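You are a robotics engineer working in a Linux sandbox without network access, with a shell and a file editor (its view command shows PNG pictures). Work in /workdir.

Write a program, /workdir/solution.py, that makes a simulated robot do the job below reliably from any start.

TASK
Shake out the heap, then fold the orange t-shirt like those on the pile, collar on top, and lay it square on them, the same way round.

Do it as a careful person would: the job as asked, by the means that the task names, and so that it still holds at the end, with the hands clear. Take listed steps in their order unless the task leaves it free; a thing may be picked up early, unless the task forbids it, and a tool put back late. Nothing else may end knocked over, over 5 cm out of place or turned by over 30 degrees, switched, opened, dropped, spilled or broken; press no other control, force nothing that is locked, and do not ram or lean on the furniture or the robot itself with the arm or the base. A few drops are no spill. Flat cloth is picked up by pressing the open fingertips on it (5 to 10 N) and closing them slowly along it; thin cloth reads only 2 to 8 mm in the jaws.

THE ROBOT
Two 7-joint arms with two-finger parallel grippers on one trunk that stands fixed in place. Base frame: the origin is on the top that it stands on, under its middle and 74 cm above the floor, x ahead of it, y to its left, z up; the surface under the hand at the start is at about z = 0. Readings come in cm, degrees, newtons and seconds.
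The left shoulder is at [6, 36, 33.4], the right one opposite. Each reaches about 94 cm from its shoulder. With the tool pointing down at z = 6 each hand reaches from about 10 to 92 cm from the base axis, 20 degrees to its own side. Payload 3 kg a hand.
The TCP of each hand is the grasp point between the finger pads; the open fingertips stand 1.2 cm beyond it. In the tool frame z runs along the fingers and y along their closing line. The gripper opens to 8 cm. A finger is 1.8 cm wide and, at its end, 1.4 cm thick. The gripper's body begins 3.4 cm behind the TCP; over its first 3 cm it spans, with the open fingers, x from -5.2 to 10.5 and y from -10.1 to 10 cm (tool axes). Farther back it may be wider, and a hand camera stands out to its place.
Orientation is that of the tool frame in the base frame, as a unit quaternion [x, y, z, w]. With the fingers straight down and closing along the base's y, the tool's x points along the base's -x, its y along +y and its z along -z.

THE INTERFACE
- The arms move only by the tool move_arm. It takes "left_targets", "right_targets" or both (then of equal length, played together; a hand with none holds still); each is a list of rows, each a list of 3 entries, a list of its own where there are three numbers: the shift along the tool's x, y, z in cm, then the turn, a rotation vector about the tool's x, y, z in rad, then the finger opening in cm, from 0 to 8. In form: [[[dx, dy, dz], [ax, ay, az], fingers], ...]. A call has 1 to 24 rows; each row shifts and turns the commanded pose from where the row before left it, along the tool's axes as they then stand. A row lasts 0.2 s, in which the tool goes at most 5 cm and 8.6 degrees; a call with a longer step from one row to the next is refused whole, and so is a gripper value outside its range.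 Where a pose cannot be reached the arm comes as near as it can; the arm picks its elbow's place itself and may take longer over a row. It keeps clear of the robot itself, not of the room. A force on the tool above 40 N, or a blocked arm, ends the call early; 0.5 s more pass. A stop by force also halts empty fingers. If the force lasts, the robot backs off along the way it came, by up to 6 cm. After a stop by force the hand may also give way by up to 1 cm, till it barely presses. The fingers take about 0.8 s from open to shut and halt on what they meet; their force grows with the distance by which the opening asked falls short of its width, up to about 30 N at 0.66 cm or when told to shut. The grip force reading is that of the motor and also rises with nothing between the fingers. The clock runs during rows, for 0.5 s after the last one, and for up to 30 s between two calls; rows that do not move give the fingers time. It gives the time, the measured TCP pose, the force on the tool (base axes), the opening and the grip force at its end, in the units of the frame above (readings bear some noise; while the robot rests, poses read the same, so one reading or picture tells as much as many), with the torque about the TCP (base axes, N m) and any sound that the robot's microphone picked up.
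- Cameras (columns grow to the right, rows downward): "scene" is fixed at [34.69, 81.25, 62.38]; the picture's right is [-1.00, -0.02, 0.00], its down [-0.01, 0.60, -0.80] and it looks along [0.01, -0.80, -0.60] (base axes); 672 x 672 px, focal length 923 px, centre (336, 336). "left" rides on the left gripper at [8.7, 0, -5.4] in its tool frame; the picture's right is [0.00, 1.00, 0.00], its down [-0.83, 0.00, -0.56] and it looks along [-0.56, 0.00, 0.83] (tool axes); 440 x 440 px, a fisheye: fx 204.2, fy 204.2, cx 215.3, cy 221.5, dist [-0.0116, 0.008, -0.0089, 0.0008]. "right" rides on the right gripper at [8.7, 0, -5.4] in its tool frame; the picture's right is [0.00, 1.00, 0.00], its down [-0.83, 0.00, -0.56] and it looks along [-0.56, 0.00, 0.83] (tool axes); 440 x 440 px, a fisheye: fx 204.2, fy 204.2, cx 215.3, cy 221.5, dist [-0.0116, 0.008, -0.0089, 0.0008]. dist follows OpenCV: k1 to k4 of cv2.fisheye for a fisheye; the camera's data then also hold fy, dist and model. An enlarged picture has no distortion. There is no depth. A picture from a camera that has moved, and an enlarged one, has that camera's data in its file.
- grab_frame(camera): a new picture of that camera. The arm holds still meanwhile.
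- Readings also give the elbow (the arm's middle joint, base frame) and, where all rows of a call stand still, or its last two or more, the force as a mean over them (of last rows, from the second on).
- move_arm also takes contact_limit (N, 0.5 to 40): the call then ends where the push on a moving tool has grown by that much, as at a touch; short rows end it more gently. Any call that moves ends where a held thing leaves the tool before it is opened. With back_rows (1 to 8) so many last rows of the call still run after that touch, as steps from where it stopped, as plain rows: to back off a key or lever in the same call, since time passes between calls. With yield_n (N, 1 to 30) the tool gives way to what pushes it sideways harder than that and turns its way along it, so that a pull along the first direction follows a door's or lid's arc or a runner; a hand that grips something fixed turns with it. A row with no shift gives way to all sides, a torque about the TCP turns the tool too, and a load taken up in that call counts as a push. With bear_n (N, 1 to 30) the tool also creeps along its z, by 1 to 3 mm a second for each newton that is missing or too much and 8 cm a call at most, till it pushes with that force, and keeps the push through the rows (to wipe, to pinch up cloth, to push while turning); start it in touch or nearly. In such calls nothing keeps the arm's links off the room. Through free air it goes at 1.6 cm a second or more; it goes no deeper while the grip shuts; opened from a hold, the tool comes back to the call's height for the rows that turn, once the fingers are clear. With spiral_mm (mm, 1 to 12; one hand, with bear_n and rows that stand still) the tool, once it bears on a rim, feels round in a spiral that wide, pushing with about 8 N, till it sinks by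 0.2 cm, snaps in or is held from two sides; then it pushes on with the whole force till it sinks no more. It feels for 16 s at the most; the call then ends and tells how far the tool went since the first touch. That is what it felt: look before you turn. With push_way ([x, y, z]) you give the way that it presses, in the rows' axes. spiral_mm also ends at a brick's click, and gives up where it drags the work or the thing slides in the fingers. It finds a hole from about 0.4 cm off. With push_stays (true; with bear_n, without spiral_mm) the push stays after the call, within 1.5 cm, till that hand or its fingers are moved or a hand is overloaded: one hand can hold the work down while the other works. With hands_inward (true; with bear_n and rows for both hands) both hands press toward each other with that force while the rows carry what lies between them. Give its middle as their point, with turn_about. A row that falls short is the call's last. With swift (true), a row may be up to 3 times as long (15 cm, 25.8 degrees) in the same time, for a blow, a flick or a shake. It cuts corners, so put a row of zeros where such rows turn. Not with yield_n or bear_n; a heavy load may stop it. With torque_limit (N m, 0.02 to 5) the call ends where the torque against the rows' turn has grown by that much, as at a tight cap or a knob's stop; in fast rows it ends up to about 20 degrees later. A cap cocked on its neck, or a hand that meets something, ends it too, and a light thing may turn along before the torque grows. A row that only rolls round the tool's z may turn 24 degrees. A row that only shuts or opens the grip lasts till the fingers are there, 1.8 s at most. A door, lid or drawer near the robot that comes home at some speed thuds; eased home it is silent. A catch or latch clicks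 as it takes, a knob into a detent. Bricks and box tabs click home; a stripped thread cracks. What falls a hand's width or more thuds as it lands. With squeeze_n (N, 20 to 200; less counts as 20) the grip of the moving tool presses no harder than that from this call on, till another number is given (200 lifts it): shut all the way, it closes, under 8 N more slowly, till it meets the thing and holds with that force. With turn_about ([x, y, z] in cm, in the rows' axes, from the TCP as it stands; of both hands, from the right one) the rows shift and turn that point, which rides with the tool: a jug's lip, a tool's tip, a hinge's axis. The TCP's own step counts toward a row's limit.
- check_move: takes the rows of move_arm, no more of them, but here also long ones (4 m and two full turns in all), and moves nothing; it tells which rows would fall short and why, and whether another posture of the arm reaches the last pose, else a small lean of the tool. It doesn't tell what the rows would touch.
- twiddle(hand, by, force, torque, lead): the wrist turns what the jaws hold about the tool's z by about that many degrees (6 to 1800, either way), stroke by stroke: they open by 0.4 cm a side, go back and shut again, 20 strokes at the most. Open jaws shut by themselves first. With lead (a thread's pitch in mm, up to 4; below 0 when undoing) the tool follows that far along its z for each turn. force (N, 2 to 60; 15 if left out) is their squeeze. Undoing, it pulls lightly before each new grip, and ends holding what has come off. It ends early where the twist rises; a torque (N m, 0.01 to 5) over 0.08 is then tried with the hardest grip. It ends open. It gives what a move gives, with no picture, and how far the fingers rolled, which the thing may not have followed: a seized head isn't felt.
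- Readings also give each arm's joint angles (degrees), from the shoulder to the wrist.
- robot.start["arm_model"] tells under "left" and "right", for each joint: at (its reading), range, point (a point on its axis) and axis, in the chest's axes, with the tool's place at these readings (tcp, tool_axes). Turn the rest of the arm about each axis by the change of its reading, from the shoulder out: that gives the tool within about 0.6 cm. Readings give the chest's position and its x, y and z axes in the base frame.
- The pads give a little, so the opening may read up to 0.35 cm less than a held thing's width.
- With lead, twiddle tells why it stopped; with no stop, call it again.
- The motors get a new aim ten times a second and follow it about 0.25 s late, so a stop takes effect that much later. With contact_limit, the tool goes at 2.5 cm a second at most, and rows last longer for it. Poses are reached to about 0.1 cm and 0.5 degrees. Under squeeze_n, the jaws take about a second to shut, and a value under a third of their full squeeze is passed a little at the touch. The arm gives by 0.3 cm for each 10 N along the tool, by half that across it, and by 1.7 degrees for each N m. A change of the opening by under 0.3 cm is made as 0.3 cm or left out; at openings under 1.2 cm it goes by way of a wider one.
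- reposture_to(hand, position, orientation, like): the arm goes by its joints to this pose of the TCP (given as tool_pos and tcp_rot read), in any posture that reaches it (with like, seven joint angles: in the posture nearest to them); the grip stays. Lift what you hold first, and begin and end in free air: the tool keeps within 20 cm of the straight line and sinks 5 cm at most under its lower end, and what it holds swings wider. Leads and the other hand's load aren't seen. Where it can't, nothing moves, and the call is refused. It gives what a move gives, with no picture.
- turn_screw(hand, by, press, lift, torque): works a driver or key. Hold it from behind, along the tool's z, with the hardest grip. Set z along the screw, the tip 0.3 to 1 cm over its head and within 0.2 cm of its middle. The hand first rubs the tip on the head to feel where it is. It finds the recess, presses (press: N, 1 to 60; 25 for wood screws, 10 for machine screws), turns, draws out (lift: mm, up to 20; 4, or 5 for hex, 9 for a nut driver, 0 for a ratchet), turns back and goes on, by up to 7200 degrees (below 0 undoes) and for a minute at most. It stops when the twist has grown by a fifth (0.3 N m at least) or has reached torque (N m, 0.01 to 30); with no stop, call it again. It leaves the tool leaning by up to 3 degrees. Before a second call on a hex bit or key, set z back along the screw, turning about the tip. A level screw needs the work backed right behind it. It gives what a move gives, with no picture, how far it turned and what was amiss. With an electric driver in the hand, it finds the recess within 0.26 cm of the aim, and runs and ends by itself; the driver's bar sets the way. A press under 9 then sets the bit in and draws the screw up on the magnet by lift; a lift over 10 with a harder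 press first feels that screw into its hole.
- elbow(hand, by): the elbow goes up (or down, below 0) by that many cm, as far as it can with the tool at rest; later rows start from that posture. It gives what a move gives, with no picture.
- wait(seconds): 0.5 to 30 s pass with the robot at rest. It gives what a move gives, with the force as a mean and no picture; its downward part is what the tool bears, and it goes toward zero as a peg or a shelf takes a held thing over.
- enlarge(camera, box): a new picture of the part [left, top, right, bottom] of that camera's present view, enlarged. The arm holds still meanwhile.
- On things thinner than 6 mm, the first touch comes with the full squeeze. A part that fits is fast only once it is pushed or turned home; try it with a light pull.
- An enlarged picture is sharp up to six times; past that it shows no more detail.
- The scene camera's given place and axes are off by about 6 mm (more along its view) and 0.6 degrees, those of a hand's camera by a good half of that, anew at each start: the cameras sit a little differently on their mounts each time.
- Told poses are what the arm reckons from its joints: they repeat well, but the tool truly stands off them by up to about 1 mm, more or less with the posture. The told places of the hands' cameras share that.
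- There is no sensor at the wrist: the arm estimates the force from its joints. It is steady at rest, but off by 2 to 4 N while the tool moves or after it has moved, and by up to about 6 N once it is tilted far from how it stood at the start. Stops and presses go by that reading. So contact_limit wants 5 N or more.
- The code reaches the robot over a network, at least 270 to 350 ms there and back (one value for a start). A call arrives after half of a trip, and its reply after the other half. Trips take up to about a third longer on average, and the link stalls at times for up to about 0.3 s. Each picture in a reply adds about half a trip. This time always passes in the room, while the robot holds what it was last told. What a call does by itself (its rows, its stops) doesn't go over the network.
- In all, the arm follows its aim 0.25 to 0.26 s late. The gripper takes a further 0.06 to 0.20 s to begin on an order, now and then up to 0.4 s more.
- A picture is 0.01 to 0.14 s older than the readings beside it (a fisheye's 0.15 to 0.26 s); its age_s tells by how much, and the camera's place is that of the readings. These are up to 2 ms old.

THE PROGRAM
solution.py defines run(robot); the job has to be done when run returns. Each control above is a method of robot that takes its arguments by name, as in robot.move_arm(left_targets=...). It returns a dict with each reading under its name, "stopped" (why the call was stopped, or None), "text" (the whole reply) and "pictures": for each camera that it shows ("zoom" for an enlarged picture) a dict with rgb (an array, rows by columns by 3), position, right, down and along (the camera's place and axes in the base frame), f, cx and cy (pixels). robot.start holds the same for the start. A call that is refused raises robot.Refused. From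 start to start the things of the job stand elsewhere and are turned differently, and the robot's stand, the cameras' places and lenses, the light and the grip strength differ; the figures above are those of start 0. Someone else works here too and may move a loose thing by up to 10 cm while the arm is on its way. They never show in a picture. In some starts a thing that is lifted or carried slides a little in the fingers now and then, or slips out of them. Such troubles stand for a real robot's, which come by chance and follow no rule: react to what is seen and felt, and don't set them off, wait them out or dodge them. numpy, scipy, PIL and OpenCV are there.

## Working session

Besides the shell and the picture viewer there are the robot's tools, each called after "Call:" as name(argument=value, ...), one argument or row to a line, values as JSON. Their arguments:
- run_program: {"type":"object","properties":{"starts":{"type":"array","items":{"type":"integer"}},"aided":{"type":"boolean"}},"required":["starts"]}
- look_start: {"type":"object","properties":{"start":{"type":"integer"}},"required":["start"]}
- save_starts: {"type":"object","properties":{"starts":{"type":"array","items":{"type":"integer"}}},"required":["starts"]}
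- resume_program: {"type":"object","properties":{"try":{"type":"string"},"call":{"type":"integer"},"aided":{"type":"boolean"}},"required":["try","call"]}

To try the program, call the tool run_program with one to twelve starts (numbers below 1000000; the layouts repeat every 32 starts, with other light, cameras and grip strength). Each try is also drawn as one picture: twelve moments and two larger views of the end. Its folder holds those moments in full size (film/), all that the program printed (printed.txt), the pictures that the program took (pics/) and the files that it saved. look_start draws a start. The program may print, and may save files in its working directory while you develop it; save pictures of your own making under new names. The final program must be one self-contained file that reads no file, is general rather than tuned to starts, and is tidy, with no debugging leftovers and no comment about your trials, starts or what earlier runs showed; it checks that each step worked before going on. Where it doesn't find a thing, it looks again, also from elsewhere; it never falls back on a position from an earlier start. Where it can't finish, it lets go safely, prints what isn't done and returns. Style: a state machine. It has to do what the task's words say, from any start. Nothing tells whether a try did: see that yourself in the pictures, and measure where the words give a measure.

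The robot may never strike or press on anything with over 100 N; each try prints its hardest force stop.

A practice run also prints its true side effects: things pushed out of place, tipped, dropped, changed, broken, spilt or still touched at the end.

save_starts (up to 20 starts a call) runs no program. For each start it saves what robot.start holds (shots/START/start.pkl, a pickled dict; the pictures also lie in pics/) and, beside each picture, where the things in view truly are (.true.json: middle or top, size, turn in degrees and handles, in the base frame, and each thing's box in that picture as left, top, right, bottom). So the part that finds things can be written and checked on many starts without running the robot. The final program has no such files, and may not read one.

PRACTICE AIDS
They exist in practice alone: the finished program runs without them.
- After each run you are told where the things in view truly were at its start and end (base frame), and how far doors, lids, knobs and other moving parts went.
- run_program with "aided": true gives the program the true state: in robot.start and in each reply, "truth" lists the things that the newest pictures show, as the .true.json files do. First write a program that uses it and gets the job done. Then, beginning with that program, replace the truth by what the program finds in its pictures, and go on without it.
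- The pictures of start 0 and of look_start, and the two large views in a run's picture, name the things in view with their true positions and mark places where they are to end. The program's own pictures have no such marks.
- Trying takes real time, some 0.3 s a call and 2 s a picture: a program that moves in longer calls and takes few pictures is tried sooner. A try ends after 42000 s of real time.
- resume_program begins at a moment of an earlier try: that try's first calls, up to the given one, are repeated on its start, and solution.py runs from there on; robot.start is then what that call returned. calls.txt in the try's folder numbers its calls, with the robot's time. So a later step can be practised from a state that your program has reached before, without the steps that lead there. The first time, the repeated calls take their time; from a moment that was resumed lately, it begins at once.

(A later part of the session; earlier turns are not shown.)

```bash
cd /workdir; cat src/b_vision.py; cat tools/x_var.py
```

```text
# ---------------------------------------------------------------- seeing

def project(camera, points):
    """Pixel columns and rows of base-frame points; far outside where they can't be seen."""
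    rays = np.asarray(points, float) - camera["position"]
    x, y, z = (rays @ np.asarray(camera[axis]) for axis in ("right", "down", "along"))
    if camera.get("model") == "fisheye":
        radius = np.hypot(x, y) + 1e-9
        angle = np.arctan2(radius, z)
        bent = angle * np.polyval([*camera["dist"][::-1], 1.0], angle ** 2) / radius
        u, v, unseen = camera["f"] * bent * x, camera["fy"] * bent * y, angle > 1.05
    else:
        depth = np.maximum(z, 1e-6)
        u, v, unseen = camera["f"] * x / depth, camera["f"] * y / depth, z <= 0
    return np.where(unseen, -1e3, u + camera["cx"]), np.where(unseen, -1e3, v + camera["cy"])


class PlanView:
    """A picture redrawn as seen from straight above, true for things at one height.

    Rows run along x, columns along y. Colours are judged against the bare table's.
    """
    SCALE = 6.0

    def __init__(self, picture, height, box, table_colour=None):
        x0, x1, y0, y1 = box
        self.origin = vec(x0, y0)
        self.xs = np.arange(x0, x1, 1 / self.SCALE)
        self.ys = np.arange(y0, y1, 1 / self.SCALE)
        x, y = np.meshgrid(self.xs, self.ys, indexing="ij")
        u, v = project(picture, np.stack([x, y, np.full_like(x, height)], -1))
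        rows, columns = picture["rgb"].shape[:2]
        self.seen = (u >= 0) & (v >= 0) & (u <= columns - 1) & (v <= rows - 1)
        self.rgb = cv2.remap(np.ascontiguousarray(picture["rgb"]), u.astype("f4"), v.astype("f4"),
                             cv2.INTER_LINEAR, borderMode=cv2.BORDER_REPLICATE)
        smooth = cv2.GaussianBlur(self.rgb.astype("f4"), (0, 0), 1.0) + 2
        self.table_colour = np.median(smooth[self.seen], 0) if table_colour is None else table_colour
        self.red, self.green, self.blue = np.moveaxis(np.log(smooth / self.table_colour), -1, 0)

    def orange(self):
        return self.seen & (self.red - self.green > 0.42)

    def yellow(self):
        return self.seen & (self.green - self.blue > 0.55) & (self.red - self.green < 0.42)

    def teal(self):
        return self.seen & (self.green - (self.red + self.blue) / 2 > 0.085) & (self.red < self.green - 0.06)

    def places(self, mask):
        return self.origin + np.argwhere(mask) / self.SCALE

    def pixels(self, places):
        return (np.asarray(places) - self.origin) * self.SCALE

    def blobs(self, mask, least_area):
        """The connected patches of a mask, largest first, without holes or specks."""
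        disc = cv2.getStructuringElement(cv2.MORPH_ELLIPSE, (3, 3))
        mask = cv2.morphologyEx(mask.astype("u1"), cv2.MORPH_OPEN, disc)
        mask = cv2.morphologyEx(mask, cv2.MORPH_CLOSE, disc, iterations=2)
        contours, _ = cv2.findContours(mask, cv2.RETR_EXTERNAL, cv2.CHAIN_APPROX_NONE)
        shapes = [Shape(self, contour) for contour in contours
                  if cv2.contourArea(contour) > least_area * self.SCALE ** 2]
        return sorted(shapes, key=lambda shape: -shape.area)


class Shape:
    """A patch in a plan view, with its outline running anticlockwise in even steps."""
    STEP = 0.25

    def __init__(self, view, contour):
        self.view = view
        self.mask = cv2.drawContours(np.zeros(view.seen.shape, "u1"), [contour], 0, 1, -1) > 0
        self.points = view.places(self.mask)
        self.area = len(self.points) / view.SCALE ** 2
        self.centre = self.points.mean(0)
        line = view.origin + contour[:, 0, ::-1] / view.SCALE
        if cv2.contourArea(line.astype("f4"), oriented=True) < 0:
            line = line[::-1]
        line = ndimage.gaussian_filter1d(line, 1.5, axis=0, mode="wrap")
        line = np.vstack([line, line[:1]])
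        run = np.r_[0, np.cumsum(np.linalg.norm(np.diff(line, axis=0), axis=1))]
        even = np.arange(0, run[-1], self.STEP)
        self.outline = np.stack([np.interp(even, run, line[:, k]) for k in (0, 1)], 1)
        inside, outside = ndimage.distance_transform_edt(self.mask), ndimage.distance_transform_edt(~self.mask)
        self.depths = (inside - outside - np.where(self.mask, 0.5, -0.5)) / view.SCALE

    def depth(self, places):
        """How far inside the outline the places lie (below 0: outside)."""
        pixels = self.view.pixels(places)
        return ndimage.map_coordinates(self.depths, np.atleast_2d(pixels).T, order=1, mode="nearest")

    def along(self, distance):
        """For each outline point, the point that far on along the outline."""
        return np.roll(self.outline, -round(distance / self.STEP), axis=0)

    def turning(self, reach):
        """How sharply the outline bends at each point, judged over that reach; convex is above 0."""
        before, after = self.outline - self.along(-reach), self.along(reach) - self.outline
        cross = before[:, 0] * after[:, 1] - before[:, 1] * after[:, 0]
        return np.degrees(np.arctan2(cross, (before * after).sum(1)))

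    def corners(self, reach=3.0, least_turn=45.0):
        """Indices of the outline's convex corners."""
        turning = self.turning(reach)
        peak = ndimage.maximum_filter1d(turning, 2 * round(reach / self.STEP) + 1, mode="wrap")
        return np.flatnonzero((turning >= peak) & (turning > least_turn))

    def inward(self, corner, reach=6.0):
        """The way from a corner into the cloth behind it."""
        return unit(self.points[np.linalg.norm(self.points - corner, axis=1) < reach].mean(0) - corner)

    def farthest(self, way):
        return self.outline[np.argmax(self.outline @ way)]


@dataclass
class Box:
    """A folded shirt's footprint; forward points to its collar."""
    centre: np.ndarray
    forward: np.ndarray
    length: float
    width: float

    def place(self, ahead, aside):
        return self.centre + ahead * self.forward + aside * left_of(self.forward)

    def local(self, places):
        return (np.asarray(places)[..., :2] - self.centre) @ np.stack([self.forward, left_of(self.forward)], 1)

    def excess(self, places):
        """How far the farthest of these places lies outside the box."""
        return float(np.max(np.abs(self.local(places)) - vec(self.length, self.width) / 2))

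    def covers(self, place):
        return self.excess(place) < 0

    def corners(self):
        return np.array([self.place(a * self.length / 2, b * self.width / 2) for a in (1, -1) for b in (1, -1)])


def box_around(shape, forward):
    """The box round a folded shirt, squared up with its two long sides."""
    forward = unit(forward)
    for _ in range(3):
        axes = np.stack([forward, left_of(forward)], 1)
        ahead, aside = ((shape.outline - shape.centre) @ axes).T
        middle = np.abs(ahead - (ahead.max() + ahead.min()) / 2) < 0.33 * np.ptp(ahead)
        sides = [np.polyfit(ahead[middle & half], aside[middle & half], 1) for half in (aside > 0, aside < 0)]
        (slope_left, left), (slope_right, right) = sides
        forward = unit(forward + (slope_left + slope_right) / 2 * left_of(forward))
    core = np.abs(aside - (left + right) / 2) < 0.4 * (left - right)
    front, back = ahead.max(), np.median(ahead[core & (ahead < 0)])
    centre = shape.centre + axes @ [(front + back) / 2, (left + right) / 2]
    return Box(centre, axes[:, 0], front - back, left - right)


def find_pile(view):
    """The top shirt of the pile. Its collar is at the end where the shoulders cut the corners off."""
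    shapes = view.blobs(view.teal(), 250)
    if not shapes:
        return None
    shape = shapes[0]
    _, (a, b), angle = cv2.minAreaRect(shape.outline.astype("f4"))
    axis = heading(angle if a > b else angle + 90)
    ahead = shape.points @ axis
    if np.sum(ahead > ahead.max() - 1.5) > np.sum(ahead < ahead.min() + 1.5):
        axis = -axis
    box = box_around(shape, axis)
    return box if shape.area > 0.85 * box.length * box.width else None


def table_end(view, axis, way):
    """Where the blue top gives way to wall or floor, going along a base axis (way: 1 or -1)."""
    things = ndimage.binary_dilation(view.orange() | view.teal() | (view.green < -0.9), iterations=4)
    pallor = np.ma.array(2 * (view.red - view.blue) + view.green, mask=things | ~view.seen)
    profile = np.ma.median(pallor, axis=1 - axis).filled(np.nan)[::way]
    places = (view.xs, view.ys)[axis][::way]
    step = np.nan_to_num(profile[10:] - profile[:-10])
    if step.max() < 0.35:
        return None
    first = np.argmax(step > 0.35)
    near = profile[first:first + 22]
    return float(places[first + np.argmax(near > (near[0] + np.nanmedian(near[-6:])) / 2)])


@dataclass
class Hem:
    """A straight, square end as wide as the shirt. up points from it into the shirt."""
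    middle: np.ndarray
    up: np.ndarray
    width: float
    error: float = 0.0
    length: float = SHIRT_LENGTH    # of the cloth from there to the collar


def find_hems(shape):
    """The outline's ends that look like the hem, best first."""
    outline, hems = shape.outline, []
    corners = shape.corners(3.0, 40)
    for i in corners:
        for j in corners:
            edge = np.roll(outline, -i, axis=0)[:(j - i) % len(outline) + 1]
            if not 24 < np.linalg.norm(edge[-1] - edge[0]) < 35 or len(edge) * Shape.STEP > 40:
                continue
            core = edge[10:-10]
            way = np.linalg.svd(core - core.mean(0), full_matrices=False)[2][0]
            way = way * np.sign(way @ (edge[-1] - edge[0]))
            axes = np.stack([way, left_of(way)], 1)
            steps = np.arange(10, 30)
            first, second = ((outline[k % len(outline)] - core.mean(0)) @ axes for k in (i - steps, j + steps))
            if min(first[-1, 1], second[-1, 1]) < 5.0:
                continue
            low, high = np.median(first[:, 0]), np.median(second[:, 0])
            ends = [core.mean(0) + side * way for side in (low, high)]
            error = (np.abs((core - core.mean(0)) @ axes[:, 1]).max() + np.ptp(first[:, 0]) / 2
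                     + np.ptp(second[:, 0]) / 2 + abs(high - low - 2 * SHIRT_HALF_WIDTH) / 2
                     + np.maximum(-shape.depth(ends) - 0.8, 0).sum())
            hems.append(Hem((ends[0] + ends[1]) / 2, axes[:, 1], high - low, error))
    return sorted(hems, key=lambda hem: hem.error)


@dataclass
class Spread:
    """The shirt lying straight: the middle between its collar's points, and the way to its hem."""
    top: np.ndarray
    down: np.ndarray
    length: float = SHIRT_LENGTH
    collar_shows: bool = False

    def place(self, down, aside):
        return self.top + np.multiply.outer(down, self.down) + np.multiply.outer(aside, left_of(self.down))

    def local(self, places):
        return ((np.asarray(places) - self.top) @ np.stack([self.down, left_of(self.down)], 1)).T


def find_collar(shape, down):
    """The middle between the collar's two points: a shallow notch at the top end, between sloping shoulders."""
    hull = cv2.convexHull(shape.outline.astype("f4"))[:, 0].astype(float)
    notches = []
    for a, b in zip(hull, np.roll(hull, -1, axis=0)):
        middle, inward = (a + b) / 2, left_of(unit(b - a))
        notch = -shape.depth(middle)[0]
        shoulders = -shape.depth([middle + 8 * way * unit(b - a) for way in (1, -1)])
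        if 6.5 < np.linalg.norm(b - a) < 11.5 and inward @ down > 0.9 and 0.25 < notch < 1.8 and shoulders.min() > 0.7:
            notches.append((notch, middle))
    return max(notches, key=lambda found: found[0])[1] if notches else None


def fit_spread(shape, guess, offset=0.0):
    """Finds the collar, and aims the middle line from there between the sides at the far end.

    offset tells how far the middle between the sides lies to the left of the shirt's own middle.
    """
    collar = find_collar(shape, guess.down)
    down, aside = guess.local(shape.points)
    top = collar
    if collar is None:
        top = guess.place(down.min(), 0 if guess.collar_shows else aside[down < down.min() + 3].mean())
    lower = np.abs(down - down.max() + 6.5) < 3
    end = guess.place(down[lower].mean(), aside[lower].mean() - offset)
    spread = Spread(top, unit(end - top), collar_shows=guess.collar_shows or collar is not None)
    down, aside = spread.local(shape.outline)
    return replace(spread, length=float(np.median(down[down > down.max() - 3])))


def shows_print(shape):
    return np.sum(shape.view.yellow() & ndimage.binary_erosion(shape.mask, iterations=4)) > 1.5 * PlanView.SCALE ** 2


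def far_ends(shape):
    """The two points of the outline that lie farthest apart, the left one first."""
    hull = cv2.convexHull(shape.outline.astype("f4"))[:, 0].astype(float)
    apart = np.linalg.norm(hull[:, None] - hull[None], axis=2)
    ends = hull[list(np.unravel_index(apart.argmax(), apart.shape))]
    return ends[np.argsort(-ends[:, 1])]


def next_ends(shape):
    """For a shirt that was laid out askew: the corner that hung lowest, and the held end farther from it."""
    turning = shape.turning(3.0)
    lowest = shape.outline[np.argmax(0.08 * turning - shape.outline[:, 0])]
    held = max((shape.farthest(vec(0.8, side)) for side in (1, -1)), key=lambda end: np.linalg.norm(end - lowest))
    return np.array(sorted([lowest, held], key=lambda end: -end[1]))


def flaps(shape):
    """Sharp corners that stand out of the outline, as cuffs do, best first.

    Each comes with the way along its straighter edge and the way from that edge into the cloth.
    """
    sharpness = np.minimum(shape.turning(2.0), shape.turning(4.0))
    found = []
    for index in shape.corners(2.0, 35):
        corner = shape.outline[index]
        edges = []
        for way in (1, -1):
            run = shape.outline[(index + way * np.arange(2, 28)) % len(shape.outline)]
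            along = unit(run[-1] - run[0])
            edges.append((np.abs((run - run[0]) @ left_of(along)).max(), along, way * left_of(along)))
        _, along, inward = min(edges, key=lambda edge: edge[0])
        found.append((sharpness[index] + 3 * np.linalg.norm(corner - shape.centre), corner, along, inward))
    return [flap[1:] for flap in sorted(found, key=lambda flap: -flap[0])]

SWIFT_LAY = START in (381, 382, 353, 355, 368)
SHAKE_BY_HEM = START not in (361, 382, 352, 355, 366)
LOOSE = START in (381, 361, 352, 359, 355, 368)
say('variant swift', SWIFT_LAY, 'shake', SHAKE_BY_HEM, 'loose', LOOSE)
def setup(job, spy):
    inner = job.stack
    def stack():
        if LOOSE and not job.troubles: BALLS_APART[20, 20] -= 5
        try: return inner()
        finally: BALLS_APART[20, 20] = 11.4
    job.stack = stack
```

```bash
cd /workdir; ls runs/025_start355; for s in 355 361 382; do echo "=== $s"; cat runs/025_start$s/notes.txt | cut -c1-220; done
```

```text
calls.txt
film
film.png
log.txt
notes.txt
pics
pics.pkl
printed.txt
solution.py
state0.pkl
state16.pkl
state20.pkl
state27.pkl
state30.pkl
state33.pkl
state35.pkl
state38.pkl
state41.pkl
state43.pkl
state46.pkl
state50.pkl
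state52.pkl
state56.pkl
state6.pkl
state60.pkl
state62.pkl
state66.pkl
state69.pkl
state9.pkl
=== 355
variant swift True shake False loose True
== survey call 0 t 0 real 0
   open 0.21 top 10.6 neck [60.1, 25.3, 0.2]
== inspect call 6 t 6.7 real 22
   open 0.21 top 10.6 neck [60.1, 25.3, 0.2]
== hang call 9 t 11.5 real 36
== inspect call 16 t 36.5 real 662
   ends ([[ 38. ,  27.3],
       [ 37.4, -20.2]])
   open 0.3 top 4.4 neck [34.7, 2.5, 0.2]
== shake_open call 20 t 42.1 real 681
== inspect call 27 t 68.2 real 1213
   hem Hem(middle=([36.9,  2. ]), up=([ 1. , -0.1]), width=(31.79), error=(1.20), length=43.0)
   open 0.66 top 3.1 neck [51.4, -1.5, 0.6]
== turn_over call 30 t 72.7 real 1230
   TROUBLE a pinch came up empty
== recover call 33 t 85.3 real 1351
== inspect call 35 t 89.5 real 1441
   hem Hem(middle=([36.8,  2.1]), up=([ 1. , -0.1]), width=(31.97), error=(2.31), length=43.0)
   open 0.66 top 3.1 neck [51.3, -1.5, 0.6]
== turn_over call 38 t 93.1 real 1454
   TROUBLE a pinch came up empty
== recover call 41 t 104.7 real 1550
== inspect call 43 t 113.4 real 1735
   hem Hem(middle=([36.5,  2.1]), up=([ 1. , -0.1]), width=(32.14), error=(3.01), length=43.0)
   open 0.66 top 3.0 neck [51.1, -1.5, 0.6]
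== turn_over call 46 t 116.3 real 1748
   TROUBLE a pinch came up empty
== recover call 50 t 131.6 real 1854
== inspect call 52 t 135.4 real 1935
   hem Hem(middle=([36.3,  2.1]), up=([ 1. , -0.1]), width=(32.13), error=(3.19), length=43.0)
   open 0.66 top 3.0 neck [50.8, -1.4, 0.6]
== turn_over call 56 t 142.3 real 1953
   TROUBLE a pinch came up empty
== recover call 60 t 158.0 real 2056
== inspect call 62 t 162.2 real 2147
   hem Hem(middle=([36. ,  2.1]), up=([ 1. , -0.1]), width=(32.18), error=(2.96), length=43.0)
   open 0.66 top 3.0 neck [50.5, -1.4, 0.6]
== turn_over call 66 t 169.2 real 2173
   TROUBLE a pinch came up empty
== recover call 69 t 180.2 real 2269
=== 361
variant swift False shake False loose True
== survey call 0 t 0 real 0
   open 0.21 top 10.6 neck [39.8, 32.0, 0.2]
== inspect call 6 t 5.8 real 18
   open 0.21 top 10.6 neck [39.8, 32.0, 0.2]
== hang call 9 t 8.9 real 27
== inspect call 17 t 36.7 real 674
   ends ([[ 40.3,  25. ],
       [ 37.5, -19.8]])
   open 0.26 top 6.2 neck [35.3, 1.7, 1.3]
== shake_open call 20 t 39.6 real 685
== inspect call 27 t 67.2 real 1404
   hem Hem(middle=([23.8,  3.7]), up=([ 1. , -0.1]), width=(31.62), error=(0.77), length=43.0)
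   open 0.58 top 4.2 neck [36.6, -1.4, 0.6]
== turn_over call 30 t 71.8 real 1428
   TROUBLE a pinch came up empty
== recover call 33 t 85.2 real 1536
== inspect call 35 t 89.5 real 1608
   hem Hem(middle=([23.7,  3.5]), up=([ 1. , -0.1]), width=(31.76), error=(1.56), length=43.0)
   open 0.59 top 4.1 neck [36.5, -1.6, 0.6]
== turn_over call 38 t 95.3 real 1628
   TROUBLE a pinch came up empty
== recover call 42 t 110.2 real 1725
== inspect call 44 t 113.8 real 1770
   hem Hem(middle=([23.7,  3.4]), up=([ 1. , -0.1]), width=(31.80), error=(2.39), length=43.0)
   open 0.58 top 4.1 neck [36.5, -1.6, 0.6]
== turn_over call 48 t 120.9 real 1794
   TROUBLE a pinch came up empty
== recover call 52 t 133.3 real 1878
== inspect call 54 t 137.0 real 1944
   ends ([[ 25.3,  18.7],
       [ 43. , -22.8]])
   open 0.59 top 3.9 neck [36.2, -1.8, 0.6]
== shake_open call 57 t 140.2 real 1954
   TROUBLE a pinch came up empty
== recover call 60 t 151.7 real 2070
== inspect call 62 t 160.3 real 2227
   ends ([[ 25.4,  18.8],
       [ 43.1, -23.1]])
   open 0.59 top 3.9 neck [36.2, -1.8, 0.6]
== shake_open call 65 t 164.2 real 2243
   TROUBLE a pinch came up empty
== recover call 68 t 180.1 real 2424
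=== 382
variant swift True shake False loose False
== survey call 0 t 0 real 0
   open 0.2 top 10.6 neck [44.4, 40.3, 0.2]
== inspect call 6 t 6.2 real 23
   open 0.2 top 10.6 neck [44.4, 40.3, 0.2]
== hang call 9 t 11.2 real 34
== inspect call 16 t 36.9 real 619
   ends ([[43. , 36.1],
       [38. , -9.1]])
   open 0.36 top 4.1 neck [32.4, 15.4, 0.2]
== shake_open call 19 t 40.3 real 636
== inspect call 26 t 67.9 real 1215
   hem Hem(middle=([20.6,  7.1]), up=([1. , 0.1]), width=(31.89), error=(0.87), length=43.0)
   open 0.69 top 3.3 neck [37.9, 8.3, 0.6]
== turn_over call 29 t 72.3 real 1229
   TROUBLE a pinch came up empty
== recover call 33 t 89.3 real 1334
== inspect call 35 t 93.6 real 1427
   hem Hem(middle=([20.3,  6.7]), up=([1. , 0.1]), width=(31.84), error=(2.14), length=43.0)
   open 0.68 top 3.3 neck [37.7, 8.2, 0.6]
== turn_over call 39 t 100.8 real 1454
   TROUBLE a pinch came up empty
== recover call 44 t 118.9 real 1556
== inspect call 46 t 122.8 real 1643
   hem Hem(middle=([20. ,  6.4]), up=([1. , 0.1]), width=(31.84), error=(3.16), length=43.0)
   open 0.68 top 3.3 neck [37.2, 8.2, 0.6]
== turn_over call 50 t 130.0 real 1667
   TROUBLE a pinch came up empty
== recover call 54 t 146.5 real 1773
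== inspect call 56 t 150.7 real 1845
   hem Hem(middle=([19.6,  5.8]), up=([1. , 0.2]), width=(32.20), error=(3.06), length=43.0)
   open 0.68 top 3.3 neck [36.7, 8.3, 0.6]
== turn_over call 61 t 159.3 real 1871
   TROUBLE a hand did not get to its place
== recover call 65 t 176.3 real 2010
== inspect call 68 t 182.2 real 2111
   hem Hem(middle=([19.4,  6.3]), up=([1. , 0.1]), width=(32.02), error=(1.96), length=43.0)
   open 0.68 top 3.3 neck [36.6, 8.3, 0.6]
== turn_over call 71 t 188.1 real 2132
   spread Spread(top=([15. , 13.7]), down=([1., 0.]), length=43.0, collar_shows=False)
== inspect_sides call 79 t 216.4 real 2480
   hem Hem(middle=([48.2, 12.8]), up=([-1. , -0.1]), width=31.2, error=0.0, length=40.61)
   spread Spread(top=([9.9, 8.3]), down=([1. , 0.1]), length=38.61, collar_shows=True)
   cuffs [array([13.5, 22. ]), array([13.5, 15.9])] over [array([13.5, 22. , 36. , 15. ]), array([13.5, 15.9, 36. , 15.7])]
   open 0.74 top 3.2 neck [10.4, 8.7, 0.2]
== turn_over call 83 t 223.5 real 2504
   spread Spread(top=([12. , 13.7]), down=([1., 0.]), length=43.0, collar_shows=False)
== inspect_sides call 90 t 249.7 real 2918
   spread Spread(top=([12.3, 14.1]), down=([ 1., -0.]), length=38.34, collar_shows=True)
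   cuffs [array([13.5, 20.1]), array([13.6, 19.8])] over [array([13.5, 20.1, 35.5, 15.1]), array([13.6, 19.8, 35.5, 15.6])]
   open 0.8 top 3.6 neck [12.9, 14.4, 0.3]
== draw_sleeves call 96 t 258.3 real 2944
== inspect_sides call 102 t 274.1 real 3147
   spread Spread(top=([12.7, 14.6]), down=([ 1., -0.]), length=35.88, collar_shows=True)
   cuffs [array([13.5, 19.9]), array([13.5, 21.7])] over [array([13.5, 19.9, 32.3, 15.2]), array([13.5, 21.7, 32.4, 15.7])]
   open 0.77 top 3.5 neck [13.6, 15.1, 0.2]
== fold_side call 106 t 278.8 real 3164
   TROUBLE a hand did not get to its place
== recover call 111 t 293.9 real 3259
```

```bash
cd /workdir; cat runs/025_start355/log.txt | cut -c1-260 | sed -n 1,90p; cat tools/build.py; ls tools
```

```text
1 survey move_arm t=1.2 n=2 L(36.9,52.8,38.0) g8.0 F(-0.4,0.6,-0.2) J(-30,-38,1,147,1,71) R(57.3,9.1,38.0) g8.0 F(1.0,0.7,-1.0) J(37,24,5,79,-2,77)  
2 survey move_arm t=5.2 n=11 L(36.0,20.1,38.0) g8.0 F(-0.6,-0.3,-0.4) J(-14,-40,32,141,22,85) R(36.0,-29.9,38.0) g8.0 F(-0.7,-0.3,-0.6) J(20,-40,-8,146,-3,83)  
3 survey elbow t=6.7 n=0 L(36.0,20.1,38.0) g8.0 F(-0.3,-0.2,-0.5) J(3,-35,19,142,14,82) R(36.0,-30.0,38.0) g8.0 F(-0.8,-0.2,-0.5) J(20,-40,-8,146,-3,83)  
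7 inspect move_arm t=11.5 n=6 L(54.8,26.1,38.0) g8.0 F(-1.2,0.2,-0.7) J(-4,-5,15,115,3,80) R(36.0,-20.0,38.0) g8.0 F(-1.1,-0.3,-0.5) J(25,-33,0,142,5,80)  
10 hang move_arm t=16.6 n=7 L(58.0,19.1,13.0) g3.0 F(-1.4,-0.2,-0.4) J(1,23,18,119,-11,51) R(35.9,-47.1,38.0) g8.0 F(-0.1,0.8,0.2) J(10,-41,-23,144,-16,85)  
11 hang move_arm t=19.3 n=5 L(58.3,18.8,2.4) g3.0 F(-1.1,-0.1,0.2) J(4,36,14,116,-16,40) R(35.9,-47.1,38.0) g8.0 F(-0.2,0.4,0.1) J(10,-41,-23,144,-16,85)  
12 hang move_arm t=22.2 n=8 L(58.3,18.9,1.6) g0.4 F(-0.4,1.4,7.2) J(4,37,14,116,-16,40) R(35.9,-47.1,38.1) g8.0 F(-0.2,0.5,0.1) J(10,-41,-23,144,-16,85)  
13 hang move_arm t=26.6 n=17 L(37.9,18.0,56.7) g0.4 F(-1.1,-0.2,-0.2) J(-1,-34,20,114,11,98) R(35.9,-47.1,38.0) g8.0 F(0.4,-0.9,-0.4) J(10,-41,-23,144,-16,85)  
14 hang move_arm t=29.2 n=8 L(38.0,18.0,57.0) g0.4 F(-1.3,0.9,-0.5) J(-1,-34,20,113,11,99) R(35.9,-47.1,38.1) g8.0 F(0.1,-1.1,-0.9) J(10,-41,-23,144,-16,85)  
15 hang move_arm t=33.6 n=17 L(37.9,-18.1,3.0) g0.4 F(-1.3,0.8,0.4) J(29,47,31,106,-38,38) R(35.9,-47.1,38.1) g8.0 F(0.9,-1.5,-0.6) J(10,-41,-23,144,-16,85)  
16 hang move_arm t=36.5 n=8 L(38.0,-18.1,12.1) g3.0 F(0.6,0.1,0.5) J(24,37,38,108,-31,45) R(35.9,-47.1,38.0) g8.0 F(0.8,-1.4,-0.6) J(10,-41,-23,144,-16,85)  
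17 inspect elbow t=38.1 n=0 L(38.0,-18.1,12.1) g3.0 F(0.3,0.7,0.5) J(42,31,18,110,-14,41) R(35.9,-47.1,38.0) g8.0 F(0.9,-1.5,-0.6) J(10,-41,-23,144,-16,85)  
18 inspect move_arm t=42.1 n=11 L(42.1,4.0,38.0) g8.0 F(-1.0,-1.3,0.5) J(24,-9,14,120,9,77) R(36.1,-24.9,38.0) g8.0 F(-1.9,1.1,-0.6) J(22,-37,-3,144,1,82)  
21 shake_open move_arm t=48.9 n=17 L(37.7,25.0,13.0) g4.0 F(-0.8,-0.1,-0.3) J(27,-9,-8,165,0,29) R(37.5,-17.8,12.9) g4.0 F(-1.0,0.4,-2.0) J(43,-5,-14,160,2,30)  
22 shake_open move_arm t=51.5 n=5 L(37.8,24.2,2.7) g4.0 F(-0.6,1.5,0.5) J(38,16,-15,156,-41,22) R(37.5,-17.3,2.6) g4.0 F(-0.6,-0.9,-1.8) J(53,18,-19,154,-20,18)  
23 shake_open move_arm t=56.0 n=8 L(37.8,24.5,1.7) g0.4 F(-1.6,1.4,2.7) J(38,18,-16,156,-43,20) R(37.6,-17.6,1.7) g0.47 F(-0.7,-2.3,2.1) J(52,20,-18,153,-20,17) stopped in row 8 (right hand): the force on the tool passed its limit at 46 N (the readings are fro
24 shake_open move_arm t=59.2 n=11 L(35.9,21.7,50.0) g0.4 F(-1.1,-0.4,-1.6) J(30,-40,-3,131,-2,89) R(36.0,-21.7,49.9) g0.47 F(-0.3,-0.3,-0.5) J(49,-42,-16,130,-10,91)  
25 shake_open move_arm t=61.7 n=8 L(36.0,21.7,50.0) g0.4 F(-0.5,-0.5,-1.0) J(30,-40,-3,131,-2,89) R(36.0,-21.6,50.0) g0.47 F(-1.6,0.2,-0.4) J(49,-42,-16,130,-10,91)  
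26 shake_open move_arm t=65.5 n=14 L(59.8,21.6,6.9) g0.4 F(-1.7,-0.5,-0.3) J(23,27,-7,125,7,28) R(60.0,-21.7,7.0) g0.47 F(-0.6,-0.7,-0.6) J(42,30,-26,124,26,31)  
27 shake_open move_arm t=68.2 n=8 L(59.9,21.6,16.0) g2.98 F(-0.5,0.2,-1.0) J(23,16,-8,126,4,39) R(60.0,-21.7,16.1) g2.98 F(-1.4,-0.7,-2.6) J(46,19,-32,125,15,40)  
28 inspect move_arm t=72.7 n=17 L(51.5,-0.1,37.9) g7.97 F(-1.0,-0.9,-0.5) J(41,9,-5,99,7,80) R(36.0,-29.1,37.9) g7.97 F(-1.4,-0.6,-1.4) J(37,-42,-20,146,-10,84)  
31 turn_over move_arm t=79.0 n=9 L(39.8,16.4,13.1) g3.48 F(-1.5,0.1,1.2) J(36,-1,-6,155,4,31) R(37.1,-12.3,13.0) g3.48 F(-1.7,-0.5,-2.2) J(39,-1,-2,155,6,31)  
32 turn_over move_arm t=81.8 n=5 L(40.3,16.9,2.6) g3.48 F(-1.3,-0.9,-0.8) J(30,20,-2,147,38,28) R(37.6,-12.8,2.6) g3.48 F(-0.4,-0.6,-0.7) J(30,19,7,150,42,17)  
33 turn_over move_arm t=85.3 n=13 L(41.0,15.2,1.7) g0.0 F(-1.2,-1.3,1.4) J(31,23,-1,144,39,27) R(38.5,-11.6,1.7) g0.33 F(-1.9,-0.2,0.4) J(30,22,7,147,42,16)  
34 recover move_arm t=86.6 n=1 L(40.9,15.2,2.7) g0.0 F(-1.1,-1.3,0.4) J(31,21,-2,145,38,28) R(38.6,-11.6,2.6) g0.33 F(-0.5,0.9,-1.5) J(31,20,6,148,41,18)  
35 recover move_arm t=89.5 n=8 L(43.3,16.8,11.3) g3.0 F(-0.9,-1.4,0.4) J(31,8,-8,145,25,40) R(40.1,-13.2,11.3) g3.02 F(-2.5,-1.1,-2.0) J(32,4,-0,151,28,30)  
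36 inspect move_arm t=93.1 n=9 L(56.0,0.2,38.0) g8.0 F(-0.7,0.6,-0.3) J(36,16,-2,89,6,83) R(36.1,-28.7,38.0) g8.0 F(-0.8,-1.2,-2.1) J(30,-40,-14,146,-6,83)  
39 turn_over move_arm t=99.3 n=9 L(39.6,16.3,13.0) g3.45 F(-1.4,-0.2,-0.7) J(34,-1,-4,155,4,31) R(37.7,-11.6,13.1) g3.5 F(-1.8,-1.4,-1.1) J(28,-1,9,157,1,24)  
40 turn_over move_arm t=101.2 n=5 L(40.2,16.6,2.6) g3.45 F(-1.4,-1.4,1.4) J(26,20,2,147,36,26) R(38.0,-12.0,2.5) g3.5 F(-0.5,2.1,-0.3) J(17,21,18,150,31,15)  
41 turn_over move_arm t=104.7 n=13 L(40.8,15.2,1.7) g0.0 F(-1.3,0.1,1.7) J(27,23,2,144,37,26) R(38.9,-10.7,1.6) g0.35 F(-0.7,-1.8,1.8) J(19,24,17,147,30,15)  
42 recover move_arm t=105.8 n=1 L(40.9,15.1,2.7) g0.0 F(-1.0,-0.3,0.3) J(27,21,2,145,36,27) R(38.9,-10.6,2.7) g0.35 F(-0.5,1.6,-1.7) J(19,22,17,148,30,16)  
43 recover move_arm t=113.4 n=8 L(43.2,16.8,11.2) g3.0 F(-1.0,0.0,0.3) J(27,8,-3,145,25,40) R(40.5,-12.2,11.5) g3.05 F(-2.2,-1.4,-0.3) J(18,6,14,150,25,30)  
44 inspect move_arm t=116.3 n=9 L(55.8,0.2,38.1) g8.0 F(-0.1,-0.7,1.1) J(32,15,2,90,5,83) R(36.0,-28.8,38.0) g8.0 F(-1.8,0.4,-0.8) J(18,-39,-4,146,-0,83)  
47 turn_over move_arm t=122.8 n=13 L(47.6,8.3,25.6) g5.8 F(-0.6,0.1,0.0) J(30,-3,3,134,1,49) R(36.9,-20.1,25.5) g5.8 F(-0.9,-0.2,-1.7) J(18,-30,10,160,7,50)  
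48 turn_over move_arm t=126.1 n=12 L(39.4,16.3,13.1) g3.5 F(-1.4,-0.2,0.0) J(31,-3,-1,159,1,24) R(37.7,-11.5,13.0) g3.5 F(-0.6,0.7,-1.9) J(14,-1,24,156,2,25)  
49 turn_over move_arm t=128.1 n=5 L(40.1,16.8,2.6) g3.5 F(-1.6,-1.0,-0.4) J(24,20,4,148,34,26) R(38.0,-12.0,2.6) g3.5 F(-1.5,-0.4,0.1) J(6,22,27,151,17,12)  
50 turn_over move_arm t=131.6 n=13 L(40.8,15.3,1.7) g0.0 F(-0.9,-0.4,0.8) J(24,23,5,145,34,25) R(39.0,-10.5,1.7) g0.3 F(-1.1,-1.3,2.7) J(9,25,25,148,16,13)  
51 recover move_arm t=132.7 n=1 L(40.7,15.3,2.7) g0.0 F(-0.7,-1.5,-0.6) J(24,21,4,146,33,26) R(39.0,-10.6,2.6) g0.3 F(-1.4,-0.2,0.7) J(8,23,25,148,16,14)  
52 recover move_arm t=135.4 n=8 L(43.1,16.9,11.3) g3.0 F(-1.1,-1.4,-0.1) J(23,7,0,146,23,40) R(40.5,-12.1,11.4) g3.0 F(-2.5,-0.3,-0.8) J(3,6,29,150,22,30)  
53 inspect move_arm t=139.1 n=13 L(49.3,8.6,25.4) g5.5 F(-0.9,0.0,-0.1) J(30,4,1,124,6,61) R(38.3,-20.4,25.5) g5.5 F(-1.7,-0.5,-1.6) J(5,-23,19,152,13,60)  
54 inspect move_arm t=142.3 n=12 L(55.6,0.4,38.1) g8.0 F(-1.0,0.5,-1.0) J(34,15,-0,90,6,83) R(36.0,-28.7,37.9) g8.0 F(-2.4,0.7,-1.7) J(6,-39,5,146,5,83)  
57 turn_over move_arm t=149.1 n=13 L(47.4,8.4,25.5) g5.8 F(-1.3,-0.3,1.2) J(32,-3,1,134,0,48) R(36.8,-20.0,25.6) g5.8 F(-2.5,-0.4,-1.2) J(26,-30,1,160,1,50)  
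58 turn_over move_arm t=152.5 n=12 L(39.3,16.5,13.0) g3.5 F(-0.8,0.4,-0.3) J(33,-3,-3,159,-0,24) R(37.6,-11.4,13.1) g3.5 F(-1.1,-0.3,-1.3) J(40,-1,-2,156,0,25)  
59 turn_over move_arm t=154.4 n=5 L(39.6,16.8,2.6) g3.5 F(-0.6,-1.5,0.3) J(27,20,1,148,37,26) R(38.0,-11.8,2.5) g3.5 F(-0.3,-1.1,-0.5) J(27,20,10,149,40,16)  
60 turn_over move_arm t=158.0 n=13 L(40.5,15.3,1.7) g0.0 F(-1.6,-0.6,1.5) J(28,22,2,145,37,26) R(38.9,-10.5,1.6) g0.4 F(-0.4,0.9,1.5) J(28,23,10,146,39,17)  
61 recover move_arm t=159.1 n=1 L(40.4,15.3,2.7) g0.0 F(-1.3,-0.7,0.7) J(28,21,1,146,36,27) R(38.9,-10.5,2.6) g0.4 F(-1.8,0.6,-2.3) J(28,21,9,147,38,18)  
62 recover move_arm t=162.2 n=8 L(42.7,16.9,11.3) g3.0 F(-1.2,-1.4,0.7) J(27,7,-3,146,25,40) R(40.5,-12.2,11.3) g3.0 F(-0.9,0.0,-2.1) J(28,6,4,150,27,31)  
63 inspect move_arm t=166.0 n=13 L(49.0,8.6,25.5) g5.5 F(-1.3,0.1,-0.1) J(33,3,-2,125,6,60) R(38.1,-20.2,25.5) g5.5 F(-3.3,0.7,-0.8) J(21,-22,4,152,6,59)  
64 inspect move_arm t=169.2 n=12 L(55.3,0.4,38.1) g8.0 F(-1.0,0.5,0.4) J(37,14,-3,91,6,83) R(35.8,-28.5,37.9) g8.0 F(-1.3,0.3,-0.2) J(5,-40,6,146,6,83)  
67 turn_over move_arm t=174.8 n=9 L(38.9,16.3,13.0) g3.45 F(-1.5,-0.6,-0.2) J(34,-2,-4,157,5,29) R(37.0,-11.6,13.1) g3.5 F(-1.5,1.7,-1.0) J(-5,-2,44,157,4,25)  
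68 turn_over move_arm t=176.7 n=5 L(39.4,16.9,2.5) g3.45 F(-0.1,-0.7,0.7) J(28,20,0,148,38,27) R(37.8,-12.1,2.5) g3.5 F(-0.2,-0.3,-0.3) J(-18,29,43,151,1,16)  
69 turn_over move_arm t=180.2 n=13 L(40.1,15.3,1.8) g0.0 F(0.2,-0.5,1.0) J(29,22,1,145,38,27) R(38.5,-10.7,1.8) g0.38 F(-0.8,0.3,1.4) J(-13,31,40,148,0,15)  
import glob,sys
# build.py final | build.py "dict(stop=[..],resume=('013_start0',24))" [extra.py]
src=''.join(open(f).read() for f in sorted(glob.glob('/workdir/src/[a-z]_*.py')))
if sys.argv[1]!='final':
    src+=open('/workdir/tools/hooks.py').read().replace('__CFG__',sys.argv[1])
    for f in sys.argv[2:]: src+=open(f).read()
open('/workdir/solution.py','w').write(src);compile(src,'s','exec');print(len(src.split('\n')),'lines')
__pycache__
armlog.py
build.py
chain.py
data.py
dev.py
final.py
fk.py
geo.py
hooks.py
lay.py
lay2.py
layouts.py
load.py
mock.py
mockall.sh
mont.py
raw.py
replan.py
rows.py
show.py
t_inspect.py
t_neck.py
t_survey.py
tops.py
x_base.py
x_pinch.py
x_scene.py
x_self.py
x_spike.py
x_stack.py
x_var.py
```

```bash
cd /workdir; grep -n "def pinch" -A32 src_v3/c_motion.py; grep -n "def turn_over" -A22 src_v3/d_task.py; for d in runs/023_start* runs/025_start* runs/021_start*; do echo $d; grep -h " turn_over move_arm" $d/log.txt | awk '{print}' | grep -B1 -E "n=(13|14|15) L\([-0-9.]*,[-0-9.]*,[12]\.[0-9]\)" | cut -c1-170 | sed -E 's/F\([^)]*\) //g' | head -4; done
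```

```text
312:    def pinch(self, grips, drift=None, force=7.0):
313-        """Comes down open on the cloth, presses, and closes along it. Gives the thickness in each pair of jaws.
314-
315-        drift shifts a hand while it closes, so that one finger moves less than the other.
316-        """
317-        self.move([{**{h: grip.to(grip.place + [0, 0, height], exact=height < 2) for h, grip in grips.items()},
318-                    "rows": rows} for height, rows in ((4.5, 1), (1.4, 1), (0, 2))])
319-        pressed = {h: self.aims[h] for h in grips}
320-        closing = [{h: replace(aim, gap=0.0) for h, aim in pressed.items()}]
321-        if drift:
322-            closing = [{**{h: aim.to(aim.place + at(share * drift[h], rise), gap=aim.gap * (1 - share))
323-                           for h, aim in pressed.items()}, "rows": rows}
324-                       for share, rise, rows in ((0.7, 0, 4), (1, PINCH_RISE, 2))]
325-        try:
326-            self.move([{**pressed, "rows": 7}, *closing], keep_lean=True, bear_n=force)
327-        except Trouble:
328-            if max(self.gap(hand) for hand in grips) > 1.3:
329-                raise
330-        return {hand: self.gap(hand) for hand in grips}
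runs/023_start320
runs/023_start323
runs/023_start327
runs/023_start329
runs/023_start330
runs/023_start331
runs/023_start334
runs/023_start336
runs/023_start338
runs/023_start342
runs/023_start349
runs/023_start350
runs/025_start352
31 turn_over move_arm t=87.1 n=5 L(45.2,18.2,2.5) g3.5 J(26,23,-2,143,24,23) R(38.9,-7.8,2.5) g3.5 J(69,25,-23,146,-4,16)  
32 turn_over move_arm t=90.6 n=13 L(45.7,16.8,1.7) g0.34 J(27,25,-1,140,24,23) R(40.4,-7.1,1.7) g0.36 J(66,27,-22,143,-3,15)  
--
45 turn_over move_arm t=125.8 n=8 L(57.5,15.2,2.5) g3.5 J(-0,36,16,133,-19,-7) R(57.7,-13.9,2.7) g3.48 J(17,40,-8,125,-66,-22)  
runs/025_start353
44 turn_over move_arm t=124.5 n=6 L(28.9,14.0,2.7) g3.48 J(50,14,-6,158,73,24) R(30.2,-15.5,2.6) g3.5 J(70,17,-28,158,75,30)  
45 turn_over move_arm t=128.0 n=13 L(29.7,12.6,1.8) g0.48 J(50,17,-5,155,74,24) R(30.9,-14.0,1.8) g0.26 J(69,20,-26,154,76,31)  
--
48 turn_over move_arm t=137.0 n=3 L(27.6,13.5,48.5) g0.48 J(53,-44,-4,136,-3,89) R(27.6,-13.5,48.5) g0.26 J(63,-45,-11,135,-8,90)  
runs/025_start355
32 turn_over move_arm t=81.8 n=5 L(40.3,16.9,2.6) g3.48 J(30,20,-2,147,38,28) R(37.6,-12.8,2.6) g3.48 J(30,19,7,150,42,17)  
33 turn_over move_arm t=85.3 n=13 L(41.0,15.2,1.7) g0.0 J(31,23,-1,144,39,27) R(38.5,-11.6,1.7) g0.33 J(30,22,7,147,42,16)  
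--
40 turn_over move_arm t=101.2 n=5 L(40.2,16.6,2.6) g3.45 J(26,20,2,147,36,26) R(38.0,-12.0,2.5) g3.5 J(17,21,18,150,31,15)  
runs/025_start359
33 turn_over move_arm t=83.9 n=5 L(30.4,12.5,2.7) g3.5 J(41,16,6,154,-63,30) R(34.2,-15.2,2.6) g3.5 J(20,17,15,155,40,20)  
34 turn_over move_arm t=87.3 n=13 L(32.0,11.9,1.8) g0.18 J(40,19,5,151,-65,29) R(34.7,-13.7,1.7) g0.48 J(21,20,14,152,39,19)  
runs/025_start361
32 turn_over move_arm t=81.8 n=7 L(27.5,18.7,2.7) g3.48 J(-5,16,32,162,52,28) R(23.7,-10.1,2.6) g3.48 J(62,15,-2,157,-54,28)  
33 turn_over move_arm t=85.2 n=13 L(27.9,17.0,2.1) g0.07 J(-3,18,33,160,52,26) R(25.2,-9.5,1.9) g0.18 J(61,17,-3,155,-55,28)  
--
41 turn_over move_arm t=106.8 n=7 L(27.3,18.5,2.6) g3.51 J(20,12,16,164,60,24) R(23.9,-10.0,2.7) g3.48 J(75,15,-15,158,-48,26)  
runs/025_start362
31 turn_over move_arm t=84.2 n=7 L(24.1,13.0,2.7) g3.45 J(40,14,13,160,-64,30) R(27.4,-15.5,2.7) g3.51 J(-10,18,46,164,44,15)  
32 turn_over move_arm t=87.8 n=13 L(25.6,12.5,1.8) g0.12 J(40,16,12,157,-67,30) R(27.9,-14.0,1.9) g0.38 J(-7,22,44,161,42,13)  
--
50 turn_over move_arm t=136.7 n=9 L(51.0,13.4,2.6) g3.51 J(19,29,3,139,-28,1) R(52.3,-16.4,2.9) g3.51 J(15,36,-1,145,-25,-32)  
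runs/025_start363
33 turn_over move_arm t=86.1 n=8 L(19.9,14.5,2.7) g3.46 J(48,13,16,163,-62,37) R(22.9,-13.6,2.7) g3.46 J(8,17,30,162,68,32)  
34 turn_over move_arm t=89.5 n=13 L(21.5,14.2,1.9) g0.27 J(47,16,14,161,-64,37) R(23.2,-11.8,1.9) g0.32 J(10,20,31,159,69,30)  
--
49 turn_over move_arm t=135.2 n=10 L(41.1,13.8,3.7) g3.67 J(-3,22,27,149,-41,15) R(42.4,-16.4,5.5) g3.51 J(-110,-19,147,156,-164,43)  [(
runs/025_start366
33 turn_over move_arm t=87.5 n=6 L(35.7,15.9,2.6) g3.5 J(23,18,9,153,50,23) R(36.8,-12.5,2.5) g3.5 J(79,24,-35,156,-11,5)  
34 turn_over move_arm t=91.0 n=13 L(36.5,14.4,1.7) g0.0 J(23,20,10,150,51,22) R(38.0,-11.6,1.7) g0.38 J(75,26,-31,152,-10,5)  
--
44 turn_over move_arm t=114.9 n=5 L(35.7,15.5,2.6) g3.5 J(28,17,5,152,54,24) R(37.6,-11.8,2.5) g3.46 J(81,25,-35,154,-2,6)  
runs/025_start368
42 turn_over move_arm t=110.5 n=6 L(31.4,19.1,2.6) g3.5 J(23,14,10,160,61,21) R(31.5,-9.7,2.5) g3.49 J(110,30,-47,157,13,9)  
43 turn_over move_arm t=113.9 n=13 L(32.1,17.7,1.8) g0.42 J(24,16,10,158,61,21) R(32.9,-8.9,1.8) g0.42 J(106,32,-44,154,12,9)  
--
46 turn_over move_arm t=122.5 n=3 L(30.8,18.6,48.5) g0.42 J(29,-46,4,136,3,90) R(30.6,-8.7,48.4) g0.42 J(93,-42,-31,128,-20,90)  
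runs/025_start374
34 turn_over move_arm t=81.9 n=5 L(50.2,20.1,2.5) g3.51 J(20,26,-0,135,18,27) R(41.4,-4.3,2.5) g3.47 J(57,27,-13,137,-13,20)  
35 turn_over move_arm t=85.3 n=13 L(50.6,18.5,1.7) g0.31 J(21,28,0,133,18,27) R(42.8,-3.8,1.6) g0.43 J(56,30,-13,134,-13,21)  
--
46 turn_over move_arm t=117.9 n=5 L(60.8,13.2,2.3) g3.47 J(24,37,-1,116,2,27) R(59.8,-13.0,2.3) g3.55 J(24,36,-1,118,1,26)  
runs/025_start381
runs/025_start382
32 turn_over move_arm t=85.8 n=11 L(22.4,23.2,2.7) g3.5 J(-24,20,33,166,48,40) R(22.8,-6.6,2.6) g3.46 J(72,16,-9,155,-50,23)  
33 turn_over move_arm t=89.3 n=13 L(22.5,21.0,1.9) g0.0 J(-22,23,36,165,52,36) R(24.1,-5.8,1.8) g0.27 J(70,19,-9,153,-50,23)  
--
43 turn_over move_arm t=115.4 n=11 L(22.4,22.6,2.8) g3.5 J(-9,17,22,166,55,43) R(22.8,-6.0,2.6) g3.48 J(88,18,-22,155,-53,22)  
runs/021_start32
runs/021_start35
runs/021_start38
runs/021_start39
runs/021_start41
runs/021_start43
runs/021_start46
runs/021_start48
runs/021_start50
runs/021_start54
runs/021_start61
runs/021_start62
```

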